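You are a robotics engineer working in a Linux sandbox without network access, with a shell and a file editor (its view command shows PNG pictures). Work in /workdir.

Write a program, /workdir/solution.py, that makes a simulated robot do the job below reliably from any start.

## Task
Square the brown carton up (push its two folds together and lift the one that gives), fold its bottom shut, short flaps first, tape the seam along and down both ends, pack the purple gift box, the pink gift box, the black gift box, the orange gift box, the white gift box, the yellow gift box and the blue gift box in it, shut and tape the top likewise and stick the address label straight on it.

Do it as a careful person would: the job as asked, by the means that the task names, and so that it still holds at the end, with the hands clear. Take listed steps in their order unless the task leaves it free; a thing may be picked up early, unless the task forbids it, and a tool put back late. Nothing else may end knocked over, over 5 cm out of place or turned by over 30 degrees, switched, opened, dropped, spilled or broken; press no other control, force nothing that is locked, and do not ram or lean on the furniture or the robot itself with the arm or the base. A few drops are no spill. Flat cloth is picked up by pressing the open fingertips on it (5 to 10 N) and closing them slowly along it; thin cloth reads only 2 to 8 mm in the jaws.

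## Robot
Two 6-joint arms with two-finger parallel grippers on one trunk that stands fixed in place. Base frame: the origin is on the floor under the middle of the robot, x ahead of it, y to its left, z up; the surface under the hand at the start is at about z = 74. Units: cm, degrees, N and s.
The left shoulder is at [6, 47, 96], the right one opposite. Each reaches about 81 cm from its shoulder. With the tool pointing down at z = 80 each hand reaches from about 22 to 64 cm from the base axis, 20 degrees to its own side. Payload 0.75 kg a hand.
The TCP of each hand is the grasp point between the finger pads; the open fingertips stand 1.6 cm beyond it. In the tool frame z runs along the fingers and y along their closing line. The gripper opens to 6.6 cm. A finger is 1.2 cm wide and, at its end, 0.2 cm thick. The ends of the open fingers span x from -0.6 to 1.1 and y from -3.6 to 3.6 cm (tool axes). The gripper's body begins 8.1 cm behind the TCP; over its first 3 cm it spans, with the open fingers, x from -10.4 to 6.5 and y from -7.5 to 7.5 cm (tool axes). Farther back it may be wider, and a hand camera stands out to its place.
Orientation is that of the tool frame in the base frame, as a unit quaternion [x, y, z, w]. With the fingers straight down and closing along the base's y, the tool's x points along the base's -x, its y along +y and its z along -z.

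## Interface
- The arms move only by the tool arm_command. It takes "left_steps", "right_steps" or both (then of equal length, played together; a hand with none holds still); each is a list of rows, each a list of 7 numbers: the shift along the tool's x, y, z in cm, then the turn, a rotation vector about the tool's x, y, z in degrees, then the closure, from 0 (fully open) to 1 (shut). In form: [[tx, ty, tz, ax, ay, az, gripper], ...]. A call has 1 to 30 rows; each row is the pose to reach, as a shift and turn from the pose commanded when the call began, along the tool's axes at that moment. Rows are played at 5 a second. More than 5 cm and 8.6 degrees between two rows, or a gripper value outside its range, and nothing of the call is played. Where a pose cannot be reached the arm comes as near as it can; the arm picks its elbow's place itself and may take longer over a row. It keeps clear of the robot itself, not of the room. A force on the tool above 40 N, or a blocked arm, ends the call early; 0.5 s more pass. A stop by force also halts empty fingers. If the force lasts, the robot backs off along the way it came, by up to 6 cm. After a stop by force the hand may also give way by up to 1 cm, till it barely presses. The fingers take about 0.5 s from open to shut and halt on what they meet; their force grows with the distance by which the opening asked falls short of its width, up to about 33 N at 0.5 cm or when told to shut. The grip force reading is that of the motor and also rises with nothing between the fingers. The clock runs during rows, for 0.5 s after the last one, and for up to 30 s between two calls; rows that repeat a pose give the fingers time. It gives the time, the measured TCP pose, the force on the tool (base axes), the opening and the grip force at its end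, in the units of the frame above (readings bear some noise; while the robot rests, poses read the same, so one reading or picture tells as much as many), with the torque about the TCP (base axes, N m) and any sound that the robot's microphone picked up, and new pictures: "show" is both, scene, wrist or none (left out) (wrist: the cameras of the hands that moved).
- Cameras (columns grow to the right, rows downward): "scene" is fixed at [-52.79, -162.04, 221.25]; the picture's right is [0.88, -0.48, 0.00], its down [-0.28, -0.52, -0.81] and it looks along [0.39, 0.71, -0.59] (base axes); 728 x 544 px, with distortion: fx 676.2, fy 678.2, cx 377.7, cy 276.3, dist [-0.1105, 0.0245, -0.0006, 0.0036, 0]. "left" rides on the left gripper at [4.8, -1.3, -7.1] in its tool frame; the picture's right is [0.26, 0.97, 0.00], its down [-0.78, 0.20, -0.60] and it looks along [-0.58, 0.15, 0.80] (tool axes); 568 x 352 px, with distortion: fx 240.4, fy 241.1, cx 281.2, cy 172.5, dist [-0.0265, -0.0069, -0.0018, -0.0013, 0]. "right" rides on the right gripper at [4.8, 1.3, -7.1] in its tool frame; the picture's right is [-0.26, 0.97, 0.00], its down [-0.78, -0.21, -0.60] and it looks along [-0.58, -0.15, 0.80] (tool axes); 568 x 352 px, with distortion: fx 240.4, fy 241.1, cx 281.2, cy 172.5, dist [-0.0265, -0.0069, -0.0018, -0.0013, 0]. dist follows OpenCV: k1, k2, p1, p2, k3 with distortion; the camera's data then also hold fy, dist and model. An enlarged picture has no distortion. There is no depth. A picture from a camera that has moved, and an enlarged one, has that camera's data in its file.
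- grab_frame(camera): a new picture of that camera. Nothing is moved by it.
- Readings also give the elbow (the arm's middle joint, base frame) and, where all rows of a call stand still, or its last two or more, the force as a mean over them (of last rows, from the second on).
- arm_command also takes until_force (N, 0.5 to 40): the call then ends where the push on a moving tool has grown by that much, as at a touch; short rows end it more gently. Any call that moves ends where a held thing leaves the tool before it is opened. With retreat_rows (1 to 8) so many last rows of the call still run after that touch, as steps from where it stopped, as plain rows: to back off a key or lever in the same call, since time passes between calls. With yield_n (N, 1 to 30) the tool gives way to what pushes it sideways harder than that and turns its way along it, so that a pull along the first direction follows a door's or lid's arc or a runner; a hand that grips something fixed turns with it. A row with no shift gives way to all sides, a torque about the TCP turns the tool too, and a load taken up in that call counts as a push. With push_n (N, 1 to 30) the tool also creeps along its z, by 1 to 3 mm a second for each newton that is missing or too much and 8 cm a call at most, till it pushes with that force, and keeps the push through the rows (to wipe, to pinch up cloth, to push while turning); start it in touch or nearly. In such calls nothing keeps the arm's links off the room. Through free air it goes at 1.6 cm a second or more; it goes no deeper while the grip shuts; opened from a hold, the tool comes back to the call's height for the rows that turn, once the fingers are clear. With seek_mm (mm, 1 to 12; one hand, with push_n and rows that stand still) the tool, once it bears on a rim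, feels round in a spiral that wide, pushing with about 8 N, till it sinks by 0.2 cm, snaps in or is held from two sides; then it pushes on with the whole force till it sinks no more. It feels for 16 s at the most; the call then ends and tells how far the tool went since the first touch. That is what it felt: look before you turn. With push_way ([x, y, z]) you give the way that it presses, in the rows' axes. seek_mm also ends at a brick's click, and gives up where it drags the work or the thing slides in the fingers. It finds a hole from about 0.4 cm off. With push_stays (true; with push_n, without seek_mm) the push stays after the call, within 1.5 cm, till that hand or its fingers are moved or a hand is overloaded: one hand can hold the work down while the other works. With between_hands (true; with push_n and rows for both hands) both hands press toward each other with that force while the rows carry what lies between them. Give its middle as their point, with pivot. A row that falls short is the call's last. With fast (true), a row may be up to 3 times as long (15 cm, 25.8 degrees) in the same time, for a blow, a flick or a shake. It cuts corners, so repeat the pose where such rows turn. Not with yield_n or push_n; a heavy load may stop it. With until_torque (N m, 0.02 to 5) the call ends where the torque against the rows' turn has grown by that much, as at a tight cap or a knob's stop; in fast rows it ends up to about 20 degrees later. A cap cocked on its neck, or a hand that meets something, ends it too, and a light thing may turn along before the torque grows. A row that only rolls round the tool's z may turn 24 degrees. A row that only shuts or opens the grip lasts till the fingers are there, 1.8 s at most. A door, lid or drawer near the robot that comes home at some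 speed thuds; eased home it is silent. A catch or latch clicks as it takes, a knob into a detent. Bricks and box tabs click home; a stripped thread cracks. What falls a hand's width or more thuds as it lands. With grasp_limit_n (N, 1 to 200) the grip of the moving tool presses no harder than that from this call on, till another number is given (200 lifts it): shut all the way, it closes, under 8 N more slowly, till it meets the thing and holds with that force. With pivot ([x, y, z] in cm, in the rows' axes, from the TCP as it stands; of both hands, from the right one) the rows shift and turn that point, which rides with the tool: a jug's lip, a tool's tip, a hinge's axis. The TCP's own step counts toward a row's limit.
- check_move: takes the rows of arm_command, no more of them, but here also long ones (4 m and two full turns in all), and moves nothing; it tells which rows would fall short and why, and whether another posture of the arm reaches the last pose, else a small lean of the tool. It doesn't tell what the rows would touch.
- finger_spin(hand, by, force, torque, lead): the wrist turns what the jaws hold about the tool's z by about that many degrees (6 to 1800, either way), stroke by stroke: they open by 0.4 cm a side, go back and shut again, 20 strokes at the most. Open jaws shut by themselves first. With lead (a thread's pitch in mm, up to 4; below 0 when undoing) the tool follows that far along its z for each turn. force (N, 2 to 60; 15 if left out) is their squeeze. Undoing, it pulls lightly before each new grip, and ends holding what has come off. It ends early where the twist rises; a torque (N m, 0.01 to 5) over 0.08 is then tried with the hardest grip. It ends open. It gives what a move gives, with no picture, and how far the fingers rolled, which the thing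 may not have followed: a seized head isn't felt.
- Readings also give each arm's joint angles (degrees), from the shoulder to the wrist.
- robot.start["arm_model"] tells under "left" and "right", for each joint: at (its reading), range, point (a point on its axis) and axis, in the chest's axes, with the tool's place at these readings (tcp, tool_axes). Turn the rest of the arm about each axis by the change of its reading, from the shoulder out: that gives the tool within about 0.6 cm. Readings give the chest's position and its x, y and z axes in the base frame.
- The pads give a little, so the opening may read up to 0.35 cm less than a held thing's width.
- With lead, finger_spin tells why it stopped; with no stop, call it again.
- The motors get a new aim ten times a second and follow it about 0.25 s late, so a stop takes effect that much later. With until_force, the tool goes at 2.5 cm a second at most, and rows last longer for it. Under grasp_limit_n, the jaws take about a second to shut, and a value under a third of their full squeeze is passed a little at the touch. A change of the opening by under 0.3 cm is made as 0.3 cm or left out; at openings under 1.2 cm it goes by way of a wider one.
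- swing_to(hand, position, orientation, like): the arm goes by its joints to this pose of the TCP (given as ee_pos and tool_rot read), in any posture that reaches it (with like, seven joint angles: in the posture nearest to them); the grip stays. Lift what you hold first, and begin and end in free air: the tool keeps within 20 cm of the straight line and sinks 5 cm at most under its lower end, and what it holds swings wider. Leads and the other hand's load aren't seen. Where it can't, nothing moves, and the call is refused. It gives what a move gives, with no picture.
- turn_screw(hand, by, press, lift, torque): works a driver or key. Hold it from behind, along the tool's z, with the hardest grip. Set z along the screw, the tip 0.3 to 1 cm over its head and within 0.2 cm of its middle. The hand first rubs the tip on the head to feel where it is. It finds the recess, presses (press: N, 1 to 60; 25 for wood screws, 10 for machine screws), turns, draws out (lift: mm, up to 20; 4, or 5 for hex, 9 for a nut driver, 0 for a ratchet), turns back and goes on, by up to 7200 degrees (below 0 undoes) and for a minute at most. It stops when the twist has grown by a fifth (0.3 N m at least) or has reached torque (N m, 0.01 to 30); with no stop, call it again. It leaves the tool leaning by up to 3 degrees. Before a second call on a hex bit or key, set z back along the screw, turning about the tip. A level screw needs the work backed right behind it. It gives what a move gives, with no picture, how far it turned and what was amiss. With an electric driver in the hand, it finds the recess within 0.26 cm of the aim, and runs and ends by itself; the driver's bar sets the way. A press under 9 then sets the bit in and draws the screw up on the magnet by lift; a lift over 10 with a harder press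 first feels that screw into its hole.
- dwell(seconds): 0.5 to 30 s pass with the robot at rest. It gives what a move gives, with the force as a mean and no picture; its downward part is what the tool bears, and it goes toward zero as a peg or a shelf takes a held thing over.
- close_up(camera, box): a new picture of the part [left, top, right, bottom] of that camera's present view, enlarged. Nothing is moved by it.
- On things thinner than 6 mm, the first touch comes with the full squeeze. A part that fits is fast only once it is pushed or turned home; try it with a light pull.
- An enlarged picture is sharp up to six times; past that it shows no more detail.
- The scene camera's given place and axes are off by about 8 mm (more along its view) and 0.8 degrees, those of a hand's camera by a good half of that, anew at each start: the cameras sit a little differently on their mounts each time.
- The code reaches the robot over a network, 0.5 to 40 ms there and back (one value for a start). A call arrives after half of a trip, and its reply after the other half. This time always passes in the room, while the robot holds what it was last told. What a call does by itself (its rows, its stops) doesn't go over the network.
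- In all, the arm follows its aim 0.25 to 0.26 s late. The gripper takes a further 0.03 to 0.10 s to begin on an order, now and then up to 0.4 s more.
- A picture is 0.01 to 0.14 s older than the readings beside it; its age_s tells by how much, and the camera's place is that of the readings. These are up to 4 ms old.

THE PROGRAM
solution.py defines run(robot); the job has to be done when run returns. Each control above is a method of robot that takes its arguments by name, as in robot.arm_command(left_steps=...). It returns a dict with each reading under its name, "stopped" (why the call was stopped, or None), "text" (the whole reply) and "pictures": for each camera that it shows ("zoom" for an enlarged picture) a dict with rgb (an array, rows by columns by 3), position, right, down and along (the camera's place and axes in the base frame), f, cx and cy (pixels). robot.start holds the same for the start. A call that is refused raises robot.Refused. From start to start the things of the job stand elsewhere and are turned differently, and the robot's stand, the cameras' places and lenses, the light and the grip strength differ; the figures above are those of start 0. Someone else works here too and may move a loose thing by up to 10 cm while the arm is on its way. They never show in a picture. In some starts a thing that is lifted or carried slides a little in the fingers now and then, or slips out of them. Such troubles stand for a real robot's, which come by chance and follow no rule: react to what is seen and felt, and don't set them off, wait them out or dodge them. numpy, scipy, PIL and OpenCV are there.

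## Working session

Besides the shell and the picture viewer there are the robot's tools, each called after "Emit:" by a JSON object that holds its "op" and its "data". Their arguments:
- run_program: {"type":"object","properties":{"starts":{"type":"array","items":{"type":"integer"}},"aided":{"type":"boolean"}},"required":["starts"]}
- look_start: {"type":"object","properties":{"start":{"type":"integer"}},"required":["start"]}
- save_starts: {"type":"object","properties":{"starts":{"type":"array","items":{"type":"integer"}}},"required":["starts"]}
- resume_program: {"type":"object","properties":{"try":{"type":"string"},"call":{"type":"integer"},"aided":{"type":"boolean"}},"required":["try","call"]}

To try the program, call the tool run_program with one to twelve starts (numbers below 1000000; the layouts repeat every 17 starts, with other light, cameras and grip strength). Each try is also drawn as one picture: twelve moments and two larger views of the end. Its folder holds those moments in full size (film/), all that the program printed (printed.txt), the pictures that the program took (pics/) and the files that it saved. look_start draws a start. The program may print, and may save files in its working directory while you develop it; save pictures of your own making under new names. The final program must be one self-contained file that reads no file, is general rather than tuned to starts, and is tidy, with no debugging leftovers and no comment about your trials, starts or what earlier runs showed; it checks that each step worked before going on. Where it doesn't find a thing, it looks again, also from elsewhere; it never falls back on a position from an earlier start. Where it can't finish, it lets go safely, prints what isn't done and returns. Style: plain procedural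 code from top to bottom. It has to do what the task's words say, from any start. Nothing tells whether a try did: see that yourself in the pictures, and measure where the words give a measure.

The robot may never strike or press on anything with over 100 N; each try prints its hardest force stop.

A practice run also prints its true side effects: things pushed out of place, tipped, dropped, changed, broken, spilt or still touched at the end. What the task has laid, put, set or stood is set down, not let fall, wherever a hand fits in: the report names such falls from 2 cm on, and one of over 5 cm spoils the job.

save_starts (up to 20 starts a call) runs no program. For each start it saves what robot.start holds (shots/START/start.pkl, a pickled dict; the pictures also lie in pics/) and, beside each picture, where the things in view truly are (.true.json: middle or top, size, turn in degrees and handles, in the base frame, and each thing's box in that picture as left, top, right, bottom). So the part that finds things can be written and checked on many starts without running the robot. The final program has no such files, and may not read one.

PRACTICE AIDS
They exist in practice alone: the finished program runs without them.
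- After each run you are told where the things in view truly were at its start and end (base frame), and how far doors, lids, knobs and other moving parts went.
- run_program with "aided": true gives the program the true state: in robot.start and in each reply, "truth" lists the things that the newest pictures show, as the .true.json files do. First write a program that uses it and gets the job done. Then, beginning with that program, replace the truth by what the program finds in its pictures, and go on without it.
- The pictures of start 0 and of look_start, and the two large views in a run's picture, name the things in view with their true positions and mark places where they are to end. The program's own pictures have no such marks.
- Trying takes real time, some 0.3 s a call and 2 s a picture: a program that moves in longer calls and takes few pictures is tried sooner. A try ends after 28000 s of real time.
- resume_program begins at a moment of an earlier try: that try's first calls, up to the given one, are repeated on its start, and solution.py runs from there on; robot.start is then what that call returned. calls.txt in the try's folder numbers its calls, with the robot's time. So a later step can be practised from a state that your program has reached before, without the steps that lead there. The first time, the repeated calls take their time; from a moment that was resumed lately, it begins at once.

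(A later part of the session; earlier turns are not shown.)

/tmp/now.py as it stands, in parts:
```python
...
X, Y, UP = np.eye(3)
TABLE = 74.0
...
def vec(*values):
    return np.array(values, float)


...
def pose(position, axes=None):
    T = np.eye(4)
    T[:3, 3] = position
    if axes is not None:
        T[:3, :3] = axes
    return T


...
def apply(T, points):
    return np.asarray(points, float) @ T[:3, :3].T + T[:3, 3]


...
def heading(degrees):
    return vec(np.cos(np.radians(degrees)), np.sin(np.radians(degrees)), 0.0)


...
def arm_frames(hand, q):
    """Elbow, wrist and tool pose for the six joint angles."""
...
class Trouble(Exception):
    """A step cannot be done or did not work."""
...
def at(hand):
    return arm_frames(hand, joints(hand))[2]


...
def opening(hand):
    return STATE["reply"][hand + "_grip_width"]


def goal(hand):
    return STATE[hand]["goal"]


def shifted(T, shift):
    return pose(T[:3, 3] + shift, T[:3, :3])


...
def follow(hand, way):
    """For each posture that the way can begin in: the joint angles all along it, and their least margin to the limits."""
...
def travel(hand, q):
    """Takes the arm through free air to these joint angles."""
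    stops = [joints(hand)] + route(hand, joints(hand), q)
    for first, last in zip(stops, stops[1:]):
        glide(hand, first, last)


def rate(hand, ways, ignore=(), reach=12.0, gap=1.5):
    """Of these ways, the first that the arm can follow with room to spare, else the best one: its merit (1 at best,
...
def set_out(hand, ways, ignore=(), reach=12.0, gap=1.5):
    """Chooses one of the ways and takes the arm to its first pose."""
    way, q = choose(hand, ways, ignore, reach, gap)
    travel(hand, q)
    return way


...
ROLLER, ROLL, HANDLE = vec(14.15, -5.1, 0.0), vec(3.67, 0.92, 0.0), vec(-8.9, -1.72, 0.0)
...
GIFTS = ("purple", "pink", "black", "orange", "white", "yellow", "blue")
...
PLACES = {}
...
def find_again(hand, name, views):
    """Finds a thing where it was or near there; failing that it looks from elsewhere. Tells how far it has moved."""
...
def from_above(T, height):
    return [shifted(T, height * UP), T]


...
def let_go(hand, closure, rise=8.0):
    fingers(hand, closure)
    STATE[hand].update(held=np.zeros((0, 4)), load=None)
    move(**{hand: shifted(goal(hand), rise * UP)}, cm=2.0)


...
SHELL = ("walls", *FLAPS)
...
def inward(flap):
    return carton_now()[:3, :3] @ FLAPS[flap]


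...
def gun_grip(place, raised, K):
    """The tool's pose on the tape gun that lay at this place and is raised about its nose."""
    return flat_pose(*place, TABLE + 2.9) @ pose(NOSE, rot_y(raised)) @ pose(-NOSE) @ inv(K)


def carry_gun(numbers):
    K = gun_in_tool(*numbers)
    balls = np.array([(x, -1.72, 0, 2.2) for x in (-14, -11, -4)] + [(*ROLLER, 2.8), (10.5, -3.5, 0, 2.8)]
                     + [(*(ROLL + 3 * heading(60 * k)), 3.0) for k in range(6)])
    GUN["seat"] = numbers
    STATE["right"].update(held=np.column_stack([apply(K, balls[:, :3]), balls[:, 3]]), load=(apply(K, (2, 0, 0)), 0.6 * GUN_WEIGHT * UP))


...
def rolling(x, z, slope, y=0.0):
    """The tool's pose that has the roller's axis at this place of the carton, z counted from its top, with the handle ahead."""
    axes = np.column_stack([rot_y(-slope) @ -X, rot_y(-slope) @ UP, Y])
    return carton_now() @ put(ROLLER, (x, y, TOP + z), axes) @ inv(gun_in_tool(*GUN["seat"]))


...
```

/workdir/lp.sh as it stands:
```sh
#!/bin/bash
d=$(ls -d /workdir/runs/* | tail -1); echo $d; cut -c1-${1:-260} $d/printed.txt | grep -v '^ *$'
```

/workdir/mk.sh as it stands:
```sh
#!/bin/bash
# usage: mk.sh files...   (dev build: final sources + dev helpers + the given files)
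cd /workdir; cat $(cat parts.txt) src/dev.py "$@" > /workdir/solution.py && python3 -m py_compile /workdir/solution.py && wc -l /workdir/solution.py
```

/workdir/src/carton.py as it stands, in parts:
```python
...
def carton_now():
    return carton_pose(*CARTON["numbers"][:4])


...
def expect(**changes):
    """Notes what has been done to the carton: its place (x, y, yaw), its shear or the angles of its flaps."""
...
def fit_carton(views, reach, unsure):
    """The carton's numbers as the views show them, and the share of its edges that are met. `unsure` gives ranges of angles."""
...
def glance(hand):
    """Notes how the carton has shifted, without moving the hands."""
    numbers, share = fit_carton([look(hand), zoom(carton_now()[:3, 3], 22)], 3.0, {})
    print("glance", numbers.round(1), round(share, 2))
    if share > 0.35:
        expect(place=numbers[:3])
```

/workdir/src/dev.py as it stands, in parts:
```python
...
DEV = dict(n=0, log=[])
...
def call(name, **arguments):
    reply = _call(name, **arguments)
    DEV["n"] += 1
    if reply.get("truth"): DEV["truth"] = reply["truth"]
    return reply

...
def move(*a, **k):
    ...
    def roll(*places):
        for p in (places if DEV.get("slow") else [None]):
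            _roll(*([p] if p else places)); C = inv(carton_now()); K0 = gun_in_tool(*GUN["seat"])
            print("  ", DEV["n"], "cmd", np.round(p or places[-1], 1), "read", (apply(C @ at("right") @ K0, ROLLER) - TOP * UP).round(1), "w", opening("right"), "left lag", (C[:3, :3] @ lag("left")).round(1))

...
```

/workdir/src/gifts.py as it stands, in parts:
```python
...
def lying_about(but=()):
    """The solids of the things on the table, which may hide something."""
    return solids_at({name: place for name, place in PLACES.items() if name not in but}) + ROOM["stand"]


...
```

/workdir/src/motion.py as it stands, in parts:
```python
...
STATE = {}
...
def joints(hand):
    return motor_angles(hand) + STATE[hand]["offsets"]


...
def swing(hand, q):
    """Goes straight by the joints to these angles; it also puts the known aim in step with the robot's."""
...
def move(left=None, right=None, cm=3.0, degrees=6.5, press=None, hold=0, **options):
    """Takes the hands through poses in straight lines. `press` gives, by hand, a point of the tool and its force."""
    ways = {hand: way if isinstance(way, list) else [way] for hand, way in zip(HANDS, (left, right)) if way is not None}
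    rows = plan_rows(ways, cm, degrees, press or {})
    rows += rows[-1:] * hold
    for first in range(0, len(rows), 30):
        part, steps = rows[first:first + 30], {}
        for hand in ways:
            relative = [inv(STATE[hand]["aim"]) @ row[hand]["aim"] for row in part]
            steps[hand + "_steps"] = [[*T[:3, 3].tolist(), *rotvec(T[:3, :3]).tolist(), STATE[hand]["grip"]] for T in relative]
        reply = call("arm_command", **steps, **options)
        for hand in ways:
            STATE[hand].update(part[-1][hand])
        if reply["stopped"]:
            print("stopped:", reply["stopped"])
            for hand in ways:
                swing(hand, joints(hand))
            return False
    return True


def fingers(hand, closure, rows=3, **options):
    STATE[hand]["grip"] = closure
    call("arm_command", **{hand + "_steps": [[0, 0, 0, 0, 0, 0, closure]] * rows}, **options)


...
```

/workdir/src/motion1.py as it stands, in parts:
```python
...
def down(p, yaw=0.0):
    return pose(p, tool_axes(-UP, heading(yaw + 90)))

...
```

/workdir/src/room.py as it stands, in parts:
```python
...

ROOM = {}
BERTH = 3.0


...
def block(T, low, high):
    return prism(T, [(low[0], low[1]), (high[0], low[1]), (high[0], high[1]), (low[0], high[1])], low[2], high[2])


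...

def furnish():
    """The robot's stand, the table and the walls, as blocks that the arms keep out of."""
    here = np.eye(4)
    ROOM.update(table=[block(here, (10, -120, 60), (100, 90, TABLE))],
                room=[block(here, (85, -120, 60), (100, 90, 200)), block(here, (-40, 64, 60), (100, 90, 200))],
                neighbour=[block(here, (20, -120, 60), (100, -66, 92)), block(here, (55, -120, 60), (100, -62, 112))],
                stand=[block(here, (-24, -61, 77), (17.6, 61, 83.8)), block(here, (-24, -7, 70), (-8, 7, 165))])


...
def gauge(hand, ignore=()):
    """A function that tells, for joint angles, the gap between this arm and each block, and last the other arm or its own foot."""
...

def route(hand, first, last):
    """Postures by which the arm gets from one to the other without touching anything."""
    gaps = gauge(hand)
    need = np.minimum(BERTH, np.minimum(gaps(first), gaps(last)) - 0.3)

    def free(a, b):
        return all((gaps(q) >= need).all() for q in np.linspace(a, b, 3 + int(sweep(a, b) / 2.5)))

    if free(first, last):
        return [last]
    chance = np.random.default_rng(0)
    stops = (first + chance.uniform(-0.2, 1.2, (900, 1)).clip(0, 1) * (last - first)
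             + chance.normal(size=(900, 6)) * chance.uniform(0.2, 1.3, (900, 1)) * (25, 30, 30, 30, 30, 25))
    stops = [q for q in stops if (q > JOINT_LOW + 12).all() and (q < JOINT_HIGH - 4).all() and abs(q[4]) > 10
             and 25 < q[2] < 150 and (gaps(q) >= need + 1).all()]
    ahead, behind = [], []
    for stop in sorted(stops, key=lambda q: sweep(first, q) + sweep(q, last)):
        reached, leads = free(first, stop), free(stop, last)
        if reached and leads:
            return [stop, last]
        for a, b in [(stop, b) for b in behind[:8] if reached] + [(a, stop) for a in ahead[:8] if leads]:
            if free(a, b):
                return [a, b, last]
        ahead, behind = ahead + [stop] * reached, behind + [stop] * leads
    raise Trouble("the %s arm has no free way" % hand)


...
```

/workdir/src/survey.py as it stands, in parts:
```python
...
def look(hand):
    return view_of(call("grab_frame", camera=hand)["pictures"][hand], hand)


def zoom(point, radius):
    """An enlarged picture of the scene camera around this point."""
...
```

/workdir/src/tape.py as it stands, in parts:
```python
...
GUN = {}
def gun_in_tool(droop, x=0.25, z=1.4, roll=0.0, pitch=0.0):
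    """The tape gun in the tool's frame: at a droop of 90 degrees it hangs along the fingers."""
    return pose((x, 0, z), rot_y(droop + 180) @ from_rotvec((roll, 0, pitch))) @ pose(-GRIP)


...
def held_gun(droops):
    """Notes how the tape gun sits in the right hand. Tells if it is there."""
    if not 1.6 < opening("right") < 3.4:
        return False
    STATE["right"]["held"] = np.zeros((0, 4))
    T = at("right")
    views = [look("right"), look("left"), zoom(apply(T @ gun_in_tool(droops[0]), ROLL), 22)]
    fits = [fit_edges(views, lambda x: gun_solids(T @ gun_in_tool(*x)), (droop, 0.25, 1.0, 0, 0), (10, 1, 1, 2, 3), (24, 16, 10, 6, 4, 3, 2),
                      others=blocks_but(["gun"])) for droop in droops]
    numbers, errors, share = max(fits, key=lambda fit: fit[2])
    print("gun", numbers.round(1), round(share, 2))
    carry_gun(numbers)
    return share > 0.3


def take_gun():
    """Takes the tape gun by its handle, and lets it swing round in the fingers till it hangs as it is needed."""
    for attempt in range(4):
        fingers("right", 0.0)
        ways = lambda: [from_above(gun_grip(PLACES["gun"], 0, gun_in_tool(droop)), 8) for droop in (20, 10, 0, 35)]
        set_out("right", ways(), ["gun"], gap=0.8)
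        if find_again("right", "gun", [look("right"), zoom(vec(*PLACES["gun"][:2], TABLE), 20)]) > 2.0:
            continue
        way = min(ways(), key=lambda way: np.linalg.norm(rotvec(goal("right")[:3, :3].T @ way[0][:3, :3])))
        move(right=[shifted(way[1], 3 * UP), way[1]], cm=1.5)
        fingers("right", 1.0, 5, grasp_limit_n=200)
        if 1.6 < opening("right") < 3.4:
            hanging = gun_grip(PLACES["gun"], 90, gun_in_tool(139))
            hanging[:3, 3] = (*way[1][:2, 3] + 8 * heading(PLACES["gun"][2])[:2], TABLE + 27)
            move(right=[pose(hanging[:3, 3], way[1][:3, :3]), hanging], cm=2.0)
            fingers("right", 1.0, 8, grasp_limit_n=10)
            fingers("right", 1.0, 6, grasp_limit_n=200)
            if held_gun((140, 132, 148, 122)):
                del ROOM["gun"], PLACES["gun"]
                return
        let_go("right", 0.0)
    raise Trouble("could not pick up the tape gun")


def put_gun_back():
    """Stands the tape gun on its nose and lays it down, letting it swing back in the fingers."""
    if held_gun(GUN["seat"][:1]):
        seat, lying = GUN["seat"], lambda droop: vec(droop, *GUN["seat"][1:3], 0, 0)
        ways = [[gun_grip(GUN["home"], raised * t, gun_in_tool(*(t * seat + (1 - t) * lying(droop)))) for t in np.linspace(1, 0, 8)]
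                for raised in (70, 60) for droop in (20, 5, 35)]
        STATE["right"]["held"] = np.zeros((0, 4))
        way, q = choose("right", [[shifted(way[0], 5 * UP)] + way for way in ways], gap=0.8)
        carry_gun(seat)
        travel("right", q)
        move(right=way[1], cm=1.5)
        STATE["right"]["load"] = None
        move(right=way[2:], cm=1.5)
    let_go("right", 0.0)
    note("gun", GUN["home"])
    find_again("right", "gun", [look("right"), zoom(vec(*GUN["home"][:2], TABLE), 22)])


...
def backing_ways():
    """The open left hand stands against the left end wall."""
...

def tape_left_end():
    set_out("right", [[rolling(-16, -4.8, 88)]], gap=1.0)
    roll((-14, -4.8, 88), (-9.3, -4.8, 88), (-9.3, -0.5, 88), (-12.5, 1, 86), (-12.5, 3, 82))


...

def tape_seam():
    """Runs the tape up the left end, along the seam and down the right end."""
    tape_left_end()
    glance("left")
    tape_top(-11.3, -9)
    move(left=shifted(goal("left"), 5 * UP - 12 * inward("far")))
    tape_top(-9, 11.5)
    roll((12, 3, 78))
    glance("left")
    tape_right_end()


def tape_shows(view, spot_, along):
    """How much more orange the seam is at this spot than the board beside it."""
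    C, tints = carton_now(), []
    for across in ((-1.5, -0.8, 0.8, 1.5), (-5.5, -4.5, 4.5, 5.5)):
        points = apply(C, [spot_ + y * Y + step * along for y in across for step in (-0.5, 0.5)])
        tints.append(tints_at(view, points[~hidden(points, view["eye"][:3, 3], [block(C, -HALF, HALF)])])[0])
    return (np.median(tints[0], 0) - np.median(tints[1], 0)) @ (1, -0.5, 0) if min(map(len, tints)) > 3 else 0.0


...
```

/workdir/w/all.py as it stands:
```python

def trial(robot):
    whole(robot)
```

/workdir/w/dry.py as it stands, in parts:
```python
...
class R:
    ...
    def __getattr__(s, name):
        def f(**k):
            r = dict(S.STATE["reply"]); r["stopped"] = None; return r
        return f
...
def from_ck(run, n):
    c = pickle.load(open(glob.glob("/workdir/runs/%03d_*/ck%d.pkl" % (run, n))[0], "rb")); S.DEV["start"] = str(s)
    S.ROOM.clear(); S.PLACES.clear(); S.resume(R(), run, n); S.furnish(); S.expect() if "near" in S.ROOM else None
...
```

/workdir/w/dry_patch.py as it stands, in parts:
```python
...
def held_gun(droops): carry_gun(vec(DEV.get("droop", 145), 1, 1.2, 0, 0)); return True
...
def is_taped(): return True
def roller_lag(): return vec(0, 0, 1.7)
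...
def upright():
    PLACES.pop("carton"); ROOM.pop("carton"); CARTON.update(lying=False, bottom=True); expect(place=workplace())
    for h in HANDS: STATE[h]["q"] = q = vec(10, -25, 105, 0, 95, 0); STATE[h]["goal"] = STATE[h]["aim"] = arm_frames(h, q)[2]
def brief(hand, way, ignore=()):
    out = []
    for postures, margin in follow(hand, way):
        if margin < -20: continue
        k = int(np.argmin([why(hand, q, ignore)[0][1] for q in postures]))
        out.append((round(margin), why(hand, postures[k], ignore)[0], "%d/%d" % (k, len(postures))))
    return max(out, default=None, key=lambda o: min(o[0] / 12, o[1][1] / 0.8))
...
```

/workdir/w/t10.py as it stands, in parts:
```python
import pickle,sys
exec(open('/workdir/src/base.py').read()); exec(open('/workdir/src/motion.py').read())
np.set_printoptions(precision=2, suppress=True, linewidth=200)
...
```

```bash
cd /workdir; ./lp.sh 1100
```

```text
/workdir/runs/096_start0
{'stopped': None, 'text': 'left hand would fall short: row 1 (row 1: joint 6 at its end (1 is at the shoulder); short by 4.9 cm and 99.0 degrees; no clear posture reaches the last pose from here; it does with the tool turned by [-15.0, 4.0, -1.0] degrees about the base axes)', 'left hand would fall short': 'row 1 (row 1: joint 6 at its end (1 is at the shoulder); short by 4.9 cm and 99.0 degrees; no clear posture reaches the last pose from here; it does with the tool turned by [-15.0, 4.0, -1.0] degrees about the base axes)'}
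23.7 26 0 -0.1/29! 0.7/29 1.6/29 2.5/29 3.5/29 4.5/3
23.7 26 30 0.8/29! 1.0/5! 1.1/5! 1.5/5! 1.9/4! 2.7/3!
23.7 26 90 0.0/5! 0.0/5! 0.1/5! 0.6/4! 0.8/4! 1.6/2!
23.7 26 180 2.2/30 3.1/11 3.1/11 3.4/11 3.8/11 4.5/9
23.7 26 270 0.0/17! 0.0/17! 0.1/17! 0.6/16! 0.8/16 1.6/14
22 15 0 -0.7/29! 0.3/29! 1.3/29! 1.8/5! 2.2/4 2.9/3
22 15 30 -0.7/5! -0.7/5! -0.5/5! 0.0/4! 0.4/4! 1.2/2!
22 15 90 -1.7/5! -1.7/5! -1.1/4! -1.1/4! -0.6/3! -0.1/2!
22 15 180 1.4/11! 1.4/11 1.5/11 1.8/11 2.2/10 2.9/9
22 15 270 -1.7/17! -1.7/17! -1.1/16! -1.1/16! -0.6/15! -0.1/14!
26 26 0 1.8/29 2.3/29 2.9/29 3.7/29 4.5/29 6.2/29
26 26 30 2.9/29! 3.3/29! 3.4/5! 3.6/5! 4.0/5! 4.8/4!
26 26 90 1.3/28! 2.0/28! 2.4/5! 2.6/5! 3.0/4! 3.7/3!
26 26 180 2.2/30 3.2/30 4.2/30 5.2/30 5.9/11 6.6/10
26 26 270 1.3/24 2.0/24 2.4/17 2.6/17 3.0/16 3.7/15
22 5 0 -0.7/29! 0.3/29! 1.3/29! 1.8/5! 2.2/16 2.9/3
22 5 30 -0.7/5! -0.7/5! -0.5/5! 0.0/4! 0.4/4! 1.2/2!
22 5 90 -1.7/5! -1.7/5! -1.1/4! -1.1/4! -0.6/3! -0.1/2!
22 5 180 1.4/11! 1.4/11 1.5/11 1.8/11 2.2/10 2.9/9
22 5 270 -1.7/17! -1.7/17! -1.1/16! -1.1/16! -0.6/15! -0.1/14!
{'stopped': None, 'text': "time_s: 371.5\nleft_ee_pos: [22.92, 25.36, 79.68]\nleft_tool_rot: [0.963, 0.269, 0.012, 0.024]\nleft_wrist_force: [0.9, -1.0, 3.9]\nleft_ft_torque: [0.16, 0.12, 0.01]\nleft_grip_width: 6.61\nleft_grasp_force: 0.1\nleft_joint angles: [52.2, 8.2, 0.0, 139.1, -0.6, 29.6, -96.1]\nleft_elbow: [12.19, 39.01, 124.81]\nleft hand out of reach, approached as far as the arm can: row 3 (row 3: the arm would meet the robot's body; short by 2.2 cm and 0.0 degrees)\nright_ee_pos: [26.75, -19.74, 101.88]\nright_tool_rot: [-0.458, 0.842, 0.141, 0.247]\nright_wrist_force: [-0.3, -0.6, 1.3]\nright_ft_torque: [-0.11, 0.07, 0.05]\nright_grip_width: 0.0\nright_grasp_force: 23.2\nright_joint angles: [50.2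, -21.8, 0.0, 126.2, 6.4, 43.1, -10.3]\nright_elbow: [2.41, -51.28, 126.1]\nleft joints allow a turn about the tool's z of: [60.0, 0.0]\nchest position: [0.02, 0.01, 96.0]\nchest axes: [[1.0, 0.0, 0.0], [0.0, 1.0, 0.0], [0.0, 0.0, 1.0]]", 'time_s': 371.5, 'left_ee_pos': [22.92, 25.36, 79.68], 'left_tool_rot': [0.963, 0.269, 0.012, 0.024], 'left_wrist_force': [0.9, -1.0, 3.9], 'le
```

```bash
cd /workdir; python3 - <<'E'
p='src/room.py'; s=open(p).read()
s=s.replace('''ROOM = {}
BERTH = 3.0
''','''ROOM = {}
BERTH = 3.0
''')
s=s.replace('''                stand=[block(here, (-24, -61, 77), (17.6, 61, 83.8)), block(here, (-24, -7, 70), (-8, 7, 165))])''','''                stand=stand_solids(1.5))''')
s=s.replace('''def furnish():''','''def stand_solids(margin=0.0):
    return [block(np.eye(4), (-24, -61, 77), (17.6 + margin, 61, 83.8 + margin)), block(np.eye(4), (-24, -7, 70), (-8, 7, 165))]


def furnish():''')
s=s.replace('''    """Postures by which the arm gets from one to the other without touching anything."""
    gaps = gauge(hand)
    need''','''    """Postures by which the arm gets from one to the other without touching anything or letting a load swing in the fingers."""
    room = gauge(hand)
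    gaps = lambda q: np.append(room(q), BERTH + 4 - lever(hand, q))
    need''')
s=s.replace('''def route(hand''','''def lever(hand, q):
    """How far out from the line between the finger pads the hand's load hangs."""
    axes, load = arm_frames(hand, q)[2][:3, :3], STATE[hand]["load"]
    return 0.0 if load is None else abs(np.cross(axes @ load[0], UP) @ axes[:, 1])


def route(hand''')
open(p,'w').write(s)
p='src/gifts.py'; s=open(p).read()
s=s.replace('''if name not in but}) + ROOM["stand"]''','''if name not in but}) + stand_solids()''')
open(p,'w').write(s)
p='src/motion.py'; s=open(p).read()
s=s.replace('''        if reply["stopped"]:
            print("stopped:", reply["stopped"])
            for hand in ways:
                swing(hand, joints(hand))
            return False''','''        if reply["stopped"] or "out of reach" in reply["text"]:
            print("stopped:", reply["stopped"] or [line for line in reply["text"].split("\\n") if "out of reach" in line])
            for hand in ways:
                swing(hand, joints(hand))
            return False''')
open(p,'w').write(s)
E
grep -n 'ROOM\["stand"\]' src/*.py | grep -v motion[01]; cat > /tmp/c.py <<'E'
from_ck(91, 124)
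del ROOM["gun"]; STATE["right"]["grip"]=1.0
for d in (120,130,140,150,160,170):
    carry_gun(vec(d,.8,1.2,0,0))
    print(d, [brief("right",w,ig) for w,ig in (([rolling(-16,-4.8,88),rolling(-9.3,-4.8,88),rolling(-9.5,-0.6,78)],SHELL),([rolling(-9,0,78),rolling(12,0,78)],(*SHELL,"left")),([rolling(16.5,-0.7,25),rolling(10,-0.7,25),rolling(10,-5.5,25)],(*SHELL,"left")))])
E
./mk.sh >/dev/null; OMP_NUM_THREADS=1 python3 w/dry.py 'exec(open("/tmp/c.py").read())' 2
```

```text
src/survey.py:216:        others = solids_at(PLACES) + ROOM["stand"]
src/survey.py:247:                     (4, 3, 2, 2), others=ROOM["stand"], ties=lambda: crossings(views, pairs, lines)[0])[2]
src/survey.py:253:    brown = [np.concatenate([is_brown(tints_at(view, row[~hidden(row, view["eye"][:3, 3], ROOM["stand"] + solids_at(PLACES))])[0])
start 2 120 [None, (11, ('arm', 7.5), '0/8'), (21, ('arm', 7.5), '0/6')]
130 [(7, ('arm', 1.6), '5/6'), (33, ('arm', 7.5), '0/8'), (33, ('arm', 7.5), '0/6')]
140 [(30, ('arm', 1.6), '5/6'), (33, ('arm', 7.5), '0/8'), (35, ('arm', 7.5), '0/6')]
150 [(33, ('arm', 1.6), '5/6'), (30, ('arm', 7.5), '0/8'), (35, ('arm', 7.5), '0/6')]
160 [(34, ('arm', 1.6), '5/6'), (17, ('arm', 7.5), '0/8'), (35, ('arm', 7.5), '0/6')]
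170 [(35, ('arm', 1.6), '5/6'), (-18, ('arm', 7.5), '0/8'), (35, ('arm', 7.5), '0/6')]
ok 124 calls 0s
```

```bash
cd /workdir; sed -i 's/ROOM\["stand"\]/stand_solids()/' src/survey.py; python3 - <<'E'
p='src/tape.py'; s=open(p).read()
a=s.index("def tape_left_end():"); b=s.index("def tape_shows(")
s=s[:a]+'''def sits_well():
    """Looks how the tape gun sits in the fingers now, and tells if it can be worked so."""
    droop = GUN["seat"][0]
    return held_gun((droop, droop + 12, droop - 12)) and 128 < GUN["seat"][0] < 160


def tape_left_end():
    set_out("right", [[rolling(-17, -1, 88), rolling(-16, -4.8, 88)]], gap=1.0)
    if not sits_well():
        return False
    roll((-16, -4.8, 88), (-14, -4.8, 88), (-9.3, -4.8, 88), (-9.3, -0.5, 88), (-12.5, 1, 86), (-12.5, 3, 82))
    return sits_well()


def tape_top(first, last):
    """Sets the roller on the seam and runs it along in short runs. Tells if it was felt to bear on the top all the way."""
    landing, depth = np.clip(first, -9.5, 9.5), -0.6
    roll((landing, 3, 78), (landing, depth, 78, -0.6))
    for x in (first, *np.arange(first + 3, last, 5), last):
        if roller_lag()[2] < 0.5 or abs(roller_lag()[0]) > 2.5:
            move(right=shifted(goal("right"), 5 * UP))
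            return False
        depth = np.clip(depth + roller_lag()[2] - 1.7, -1.8, 0.4)
        roll((x - roller_lag()[0], depth, 78, -0.6))
    return True


def tape_right_end():
    move(left=set_out("left", backing_ways(), SHELL)[1], cm=1.0)
    set_out("right", [[rolling(16.5, -0.7, 25)]], gap=1.0)
    if sits_well():
        roll((15, -0.7, 25), (10, -0.7, 25), (10, -5.5, 25), (16, -5.5, 25))
    move(shifted(goal("left"), -4 * inward("lefthand")), [rolling(20, -5, 35), rolling(25, -3, 70)], cm=1.5)


def tape_seam():
    """Runs the tape up the left end, along the seam and down the right end. The left hand lets go once the tape holds the flaps."""
    for attempt in range(4):
        take_gun()
        if tape_left_end():
            glance("left")
            if tape_top(-11.3, -9):
                break
        put_gun_back()
    else:
        raise Trouble("could not set the tape on the seam")
    move(left=shifted(goal("left"), 5 * UP - 12 * inward("far")))
    if tape_top(-9, 11.5):
        roll((12, 4, 78))
        glance("left")
        tape_right_end()
    put_gun_back()


'''+s[b:]
s=s.replace('''        take_gun()
        tape_seam()
        put_gun_back()
        if is_taped():''','''        tape_seam()
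        if is_taped():''')
s=s.replace('''    STATE["right"]["held"] = np.zeros((0, 4))
    T = at("right")
    views = [look("right"), look("left"), zoom(apply(T @ gun_in_tool(droops[0]), ROLL), 22)]''','''    STATE["right"]["held"] = np.zeros((0, 4))
    T = at("right")
    views = [look("right"), look("left"), zoom(apply(T @ gun_in_tool(droops[0]), ROLL), 22)]''')
open(p,'w').write(s)
p='src/carton.py'; s=open(p).read()
s=s.replace('''    numbers, share = fit_carton([look(hand), zoom(carton_now()[:3, 3], 22)], 3.0, {})
    print("glance", numbers.round(1), round(share, 2))
    if share > 0.35:
        expect(place=numbers[:3])''','''    views = [look(hand), zoom(carton_now()[:3, 3], 26)]
    for reach in (3.0, 12.0):
        numbers, share = fit_carton(views, reach, {})
        print("glance", numbers.round(1), round(share, 2))
        if share > 0.35:
            return expect(place=numbers[:3])
    raise Trouble("the carton is not as it should be")''')
open(p,'w').write(s)
p='src/dev.py'; s=open(p).read()
s=s.replace('''    DEV["n"] += 1
''','''    DEV["n"] += 1
    if reply.get("stopped") and name != "arm_command": print(DEV["n"], name, "stopped", reply["stopped"])
''')
open(p,'w').write(s)
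p='w/dry.py'; s=open(p).read()
s=s.replace('''r["stopped"] = None;''','''r["stopped"] = None; r["text"] = "";''')
open(p,'w').write(s)
E
grep -n "sits_well\|def tape_top" w/dry_patch.py; ./mk.sh; OMP_NUM_THREADS=1 timeout 560 python3 w/dry.py 'DEV["tell"]=0.0; everything()' 0 1 2 3 4 5 > /tmp/d1.txt 2>&1 & OMP_NUM_THREADS=1 timeout 560 python3 w/dry.py 'DEV["tell"]=0.0; everything()' 6 9 12 13 15 16 > /tmp/d2.txt 2>&1; wait; cat /tmp/d1.txt /tmp/d2.txt | cut -c1-260
```

```text
2221 /workdir/solution.py
start 0 [slide [ 34.   3. -77.]->[ 36.   3. -77.]] (pink->[46. 48.]) [label (40, 0, 1)] ok 373 calls 46s
start 1 [slide [ 41.  -0. -88.]->[ 46.  -0. -82.]] (black->[28. 24.]) [label (22, 0, 1)] ok 366 calls 50s
start 2 (purple->[42. 50.]) TROUBLE the right hand cannot reach [ 40.  -8. 107.] ['everything', 'tape_shut', 'tape_seam', 'tape_top', 'roll', 'move', 'move', 'plan_rows', 'next_row']
start 3 (black->[52. 46.])    [take_gift right merit -0.10 #15 q [13 58 37 -1 75 97]]
TROUBLE the right hand cannot reach [ 40.  -8. 107.] ['everything', 'tape_shut', 'tape_seam', 'tape_top', 'roll', 'move', 'move', 'plan_rows', 'next_row']
start 4 (orange->[36. 32.]) (black->[42. 42.]) [label (22, 0, 1)] ok 375 calls 27s
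start 5 (black->[36. 22.]) [label (22, 0, 1)] ok 372 calls 67s
start 6 [slide [ 44.   2. -90.]->[ 46.   4. -82.]] (black->[52. 42.]) [label (22, 0, 1)] ok 374 calls 64s
start 9 [slide [ 31.   3. -70.]->[ 34.   3. -82.]] (purple->[46. 42.]) (black->[34. 50.]) [label (30, -20, -1)] ok 383 calls 38s
start 12 (purple->[36. 52.]) [label (40, 35, 1)] ok 362 calls 42s
start 13 (yellow->[ 48. -42.]) (black->[36. 52.]) TROUBLE the right hand cannot reach [ 40.  -8. 107.] ['everything', 'tape_shut', 'tape_seam', 'tape_top', 'roll', 'move', 'move', 'plan_rows', 'next_row']
start 15 [slide [ 41.  12. -63.]->[ 44.   8. -90.]] (orange->[36. 52.]) (black->[52. 52.]) (blue->[ 52. -52.]) TROUBLE the right hand cannot reach [ 40.  -8. 107.] ['everything', 'tape_shut', 'tape_seam', 'tape_top', 'roll', 'move', 'move', 'plan_rows', 'next_
start 16 (pink->[54. 44.]) TROUBLE the right hand cannot reach [ 40.  -8. 107.] ['everything', 'tape_shut', 'tape_seam', 'tape_top', 'roll', 'move', 'move', 'plan_rows', 'next_row']
```

```bash
cd /workdir; python3 - <<'E'
p='src/tape.py'; s=open(p).read()
s=s.replace('''[[rolling(-17, -1, 88), rolling(-16, -4.8, 88)]], gap=1.0)''','''[[rolling(-17.5, -1, 88), rolling(-9.3, -4.8, 88), rolling(-9, 0, 78), rolling(12, 0, 78)]], (*SHELL, "left"))''')
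open(p,'w').write(s)
E
./mk.sh; OMP_NUM_THREADS=1 timeout 560 python3 w/dry.py 'DEV["tell"]=0.0; everything()' 2 3 > /tmp/d1.txt 2>&1 & OMP_NUM_THREADS=1 timeout 560 python3 w/dry.py 'DEV["tell"]=0.0; everything()' 13 15 16 > /tmp/d2.txt 2>&1; wait; cat /tmp/d1.txt /tmp/d2.txt | cut -c1-260; ./mk.sh w/all.py; cat sum.sh
```

```text
2221 /workdir/solution.py
start 2 (purple->[42. 50.]) 
  route right [  30.   -7.  121.  131.  -30. -115.] [('table', 1.1), ('arm', 7.5), ('walls', 8.8)] [ 84.  26.  68. -46.  50.  64.] [('walls', 2.4), ('lefthand', 2.5), ('near', 2.8)] other [45. 52. 64. 56. 49. 90.]
TROUBLE the right arm has no free way ['everything', 'tape_shut', 'tape_seam', 'tape_left_end', 'set_out', 'travel', 'route', 'route']
start 3 (black->[52. 46.])    [take_gift right merit -0.10 #15 q [13 58 37 -1 75 97]]

  route right [  26.  -12.  126.  135.  -26. -122.] [('table', 1.1), ('arm', 7.5), ('walls', 10.2)] [ 84.  26.  68. -46.  50.  64.] [('walls', 2.4), ('lefthand', 2.5), ('near', 2.8)] other [45. 52. 64. 56. 49. 90.]
TROUBLE the right arm has no free way ['everything', 'tape_shut', 'tape_seam', 'tape_left_end', 'set_out', 'travel', 'route', 'route']
start 13 (yellow->[ 48. -42.]) (black->[36. 52.]) 
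  route right [ 50.  -7. 121. 124. -49. -92.] [('walls', 1.0), ('table', 1.1), ('near', 1.1)] [ 84.  26.  68. -46.  50.  64.] [('walls', 2.4), ('lefthand', 2.5), ('near', 2.8)] other [45. 52. 64. 56. 49. 90.]
TROUBLE the right arm has no free way ['everything', 'tape_shut', 'tape_seam', 'tape_left_end', 'set_out', 'travel', 'route', 'route']
start 15 [slide [ 41.  12. -63.]->[ 44.   8. -90.]] (orange->[36. 52.]) (black->[52. 52.]) (blue->[ 52. -52.]) 
  route right [ 39.  -2. 116. 124. -54. -89.] [('table', 1.1), ('arm', 7.5), ('walls', 9.2)] [ 84.  26.  68. -46.  50.  64.] [('walls', 2.4), ('lefthand', 2.5), ('near', 2.8)] other [45. 52. 64. 56. 49. 90.]
TROUBLE the right arm has no free way ['everything', 'tape_shut', 'tape_seam', 'tape_left_end', 'set_out', 'travel', 'route', 'route']
start 16 (pink->[54. 44.]) 
  route right [ 50. -12. 126. 124. -45. -95.] [('walls', 1.0), ('table', 1.1), ('near', 1.1)] [ 84.  26.  68. -46.  50.  64.] [('walls', 2.4), ('lefthand', 2.5), ('near', 2.8)] other [45. 52. 64. 56. 49. 90.]
TROUBLE the right arm has no free way ['everything', 'tape_shut', 'tape_seam', 'tape_left_end', 'set_out', 'travel', 'route', 'route']
2224 /workdir/solution.py
#!/bin/bash
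# usage: sum.sh RUN [lines] [width]: the tail of each start's print-out
for d in /workdir/runs/$(printf %03d $1)_start*; do echo "--- $(basename $d)"; grep -v '^ *$' $d/printed.txt | sed 's/np.float64//g; s/  */ /g; s/CHECKPOINT /ck/' | tail -${2:-4} | cut -c1-${3:-200}; done
```

```bash
cd /workdir; cat > /tmp/c.py <<'E'
upright(); [ (PLACES.pop(g), ROOM.pop(g)) for g in GIFTS]
P=PLACES["gun"]; print(P.round(), end=" ")
for droop in (20,):
    way=from_above(gun_grip(P, 0, gun_in_tool(droop)), 8)
    hanging = gun_grip(P, 90, gun_in_tool(139)); hanging[:3, 3] = (*way[1][:2, 3] + 8 * heading(P[2])[:2], TABLE + 27)
    for ps,m in follow("right", way+[pose(hanging[:3, 3], way[1][:3, :3]), hanging]): print(ps[0].round().astype(int)[3:], ps[-1].round().astype(int)[3:], round(m), end=" | ")
E
./mk.sh >/dev/null; OMP_NUM_THREADS=1 python3 w/dry.py 'exec(open("/tmp/c.py").read())'
```

```text
start 0 [ 35. -34.  -7.] [-28  34  72] [-54  46  82] 18 | [ 152  -34 -108] [126 -46 -98] 8 | ok 0 calls 0s
start 1 [ 41. -40.   7.] [-2 24  4] [-6 18  8] 23 | [ 178  -24 -176] [ 174  -18 -172] -4 | ok 0 calls 0s
start 2 [ 47. -30.   0.] [-19  31  45] [-49  30  65] 26 | [ 161  -31 -135] [ 131  -30 -115] 4 | ok 0 calls 0s
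start 3 [ 45. -33.   2.] [-17  28  38] [-45  26  58] 26 | [ 163  -28 -142] [ 135  -26 -122] 2 | ok 0 calls 0s
start 4 [ 51. -38.   2.] [-8 28 18] [-27  19  33] 30 | [ 172  -28 -162] [ 153  -19 -147] -1 | ok 0 calls 0s
start 5 [ 41. -38.   2.] [-13  26  28] [-35  23  44] 6 | [ 167  -26 -152] [ 145  -23 -136] 0 | ok 0 calls 0s
start 6 [ 45. -38.   2.] [-11  26  22] [-31  20  39] 23 | [ 169  -26 -158] [ 149  -20 -141] -1 | ok 0 calls 0s
start 9 [ 41. -36.   9.] [-9 25 19] [-25  20  31] 6 | [ 171  -25 -161] [ 155  -20 -149] -2 | ok 0 calls 0s
start 12 [ 35. -33.   2.] [-24  30  57] [-50  37  71] 11 | [ 156  -30 -123] [ 130  -37 -109] 5 | ok 0 calls 0s
start 13 [ 40. -24.  -6.] [-27  38  75] [-56  49  88] 30 | [ 153  -38 -105] [124 -49 -92] 10 | ok 0 calls 0s
start 15 [ 45. -31. -23.] [-27  42  80] [-56  54  91] 31 | [ 153  -42 -100] [124 -54 -89] 12 | ok 0 calls 0s
start 16 [ 38. -25.  -1.] [-27  36  71] [-56  45  85] 28 | [ 153  -36 -109] [124 -45 -95] 9 | ok 0 calls 0s
```

```bash
cd /workdir; python3 - <<'E'
p='src/tape.py'; s=open(p).read()
a=s.index("def take_gun():"); b=s.index("def put_gun_back():")
s=s[:a]+'''def lifting_way(droop):
    """The way down to the tape gun's handle, up with it, and over to where it will hang straight down."""
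    T = gun_grip(PLACES["gun"], 0, gun_in_tool(droop))
    high = vec(*T[:2, 3], TABLE + 27) + 8 * heading(PLACES["gun"][2])
    return from_above(T, 8) + [pose(high, T[:3, :3]), pose(high, gun_grip(PLACES["gun"], 90, gun_in_tool(139))[:3, :3])]


def take_gun():
    """Takes the tape gun by its handle, and lets it swing round in the fingers till it hangs as it is needed."""
    for attempt in range(4):
        fingers("right", 0.0)
        droops = (20, 10, 0, 35)
        merit, number, way, q = rate("right", [lifting_way(droop) for droop in droops], ["gun"], reach=25, gap=0.8)
        if merit < -0.3:
            raise Trouble("the tape gun is out of reach")
        travel("right", q)
        if find_again("right", "gun", [look("right"), zoom(vec(*PLACES["gun"][:2], TABLE), 20)]) > 2.0:
            continue
        way = lifting_way(droops[number])
        move(right=[shifted(way[1], 3 * UP), way[1]], cm=1.5)
        fingers("right", 1.0, 5, grasp_limit_n=200)
        if 1.6 < opening("right") < 3.4:
            move(right=way[2:], cm=2.0)
            fingers("right", 1.0, 8, grasp_limit_n=10)
            fingers("right", 1.0, 6, grasp_limit_n=200)
            if held_gun((140, 132, 148, 122)):
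                del ROOM["gun"], PLACES["gun"]
                return
        let_go("right", 0.0)
    raise Trouble("could not pick up the tape gun")


'''+s[b:]
open(p,'w').write(s)
E
./mk.sh; OMP_NUM_THREADS=1 timeout 560 python3 w/dry.py 'DEV["tell"]=0.0; everything()' 0 1 2 3 4 5 > /tmp/d1.txt 2>&1 & OMP_NUM_THREADS=1 timeout 560 python3 w/dry.py 'DEV["tell"]=0.0; everything()' 6 9 12 13 15 16 > /tmp/d2.txt 2>&1; wait; cat /tmp/d1.txt /tmp/d2.txt | sed 's/\[slide[^]]*\][^]]*\]\]//; s/([a-z]*->[^)]*)//g' | cut -c1-260;  ./mk.sh w/all.py
```

```text
2229 /workdir/solution.py
start 0   [label (40, 0, 1)] ok 373 calls 50s
start 1   [label (22, 0, 1)] ok 366 calls 55s
start 2  [label (40, -35, 1)] ok 365 calls 48s
start 3     [take_gift right merit -0.10 #15 q [13 58 37 -1 75 97]]
[label (22, 0, 1)] ok 366 calls 29s
start 4   [label (22, 0, 1)] ok 375 calls 29s
start 5  [label (22, 0, 1)] ok 372 calls 68s
start 6   [label (22, 0, 1)] ok 374 calls 69s
start 9    [label (30, -20, -1)] ok 383 calls 42s
start 12  [label (40, 35, 1)] ok 362 calls 48s
start 13   [label (22, 0, 1)] ok 381 calls 44s
start 15     [label (40, 0, 1)] ok 398 calls 47s
start 16  [label (22, 0, 1)] ok 371 calls 60s
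2232 /workdir/solution.py
```

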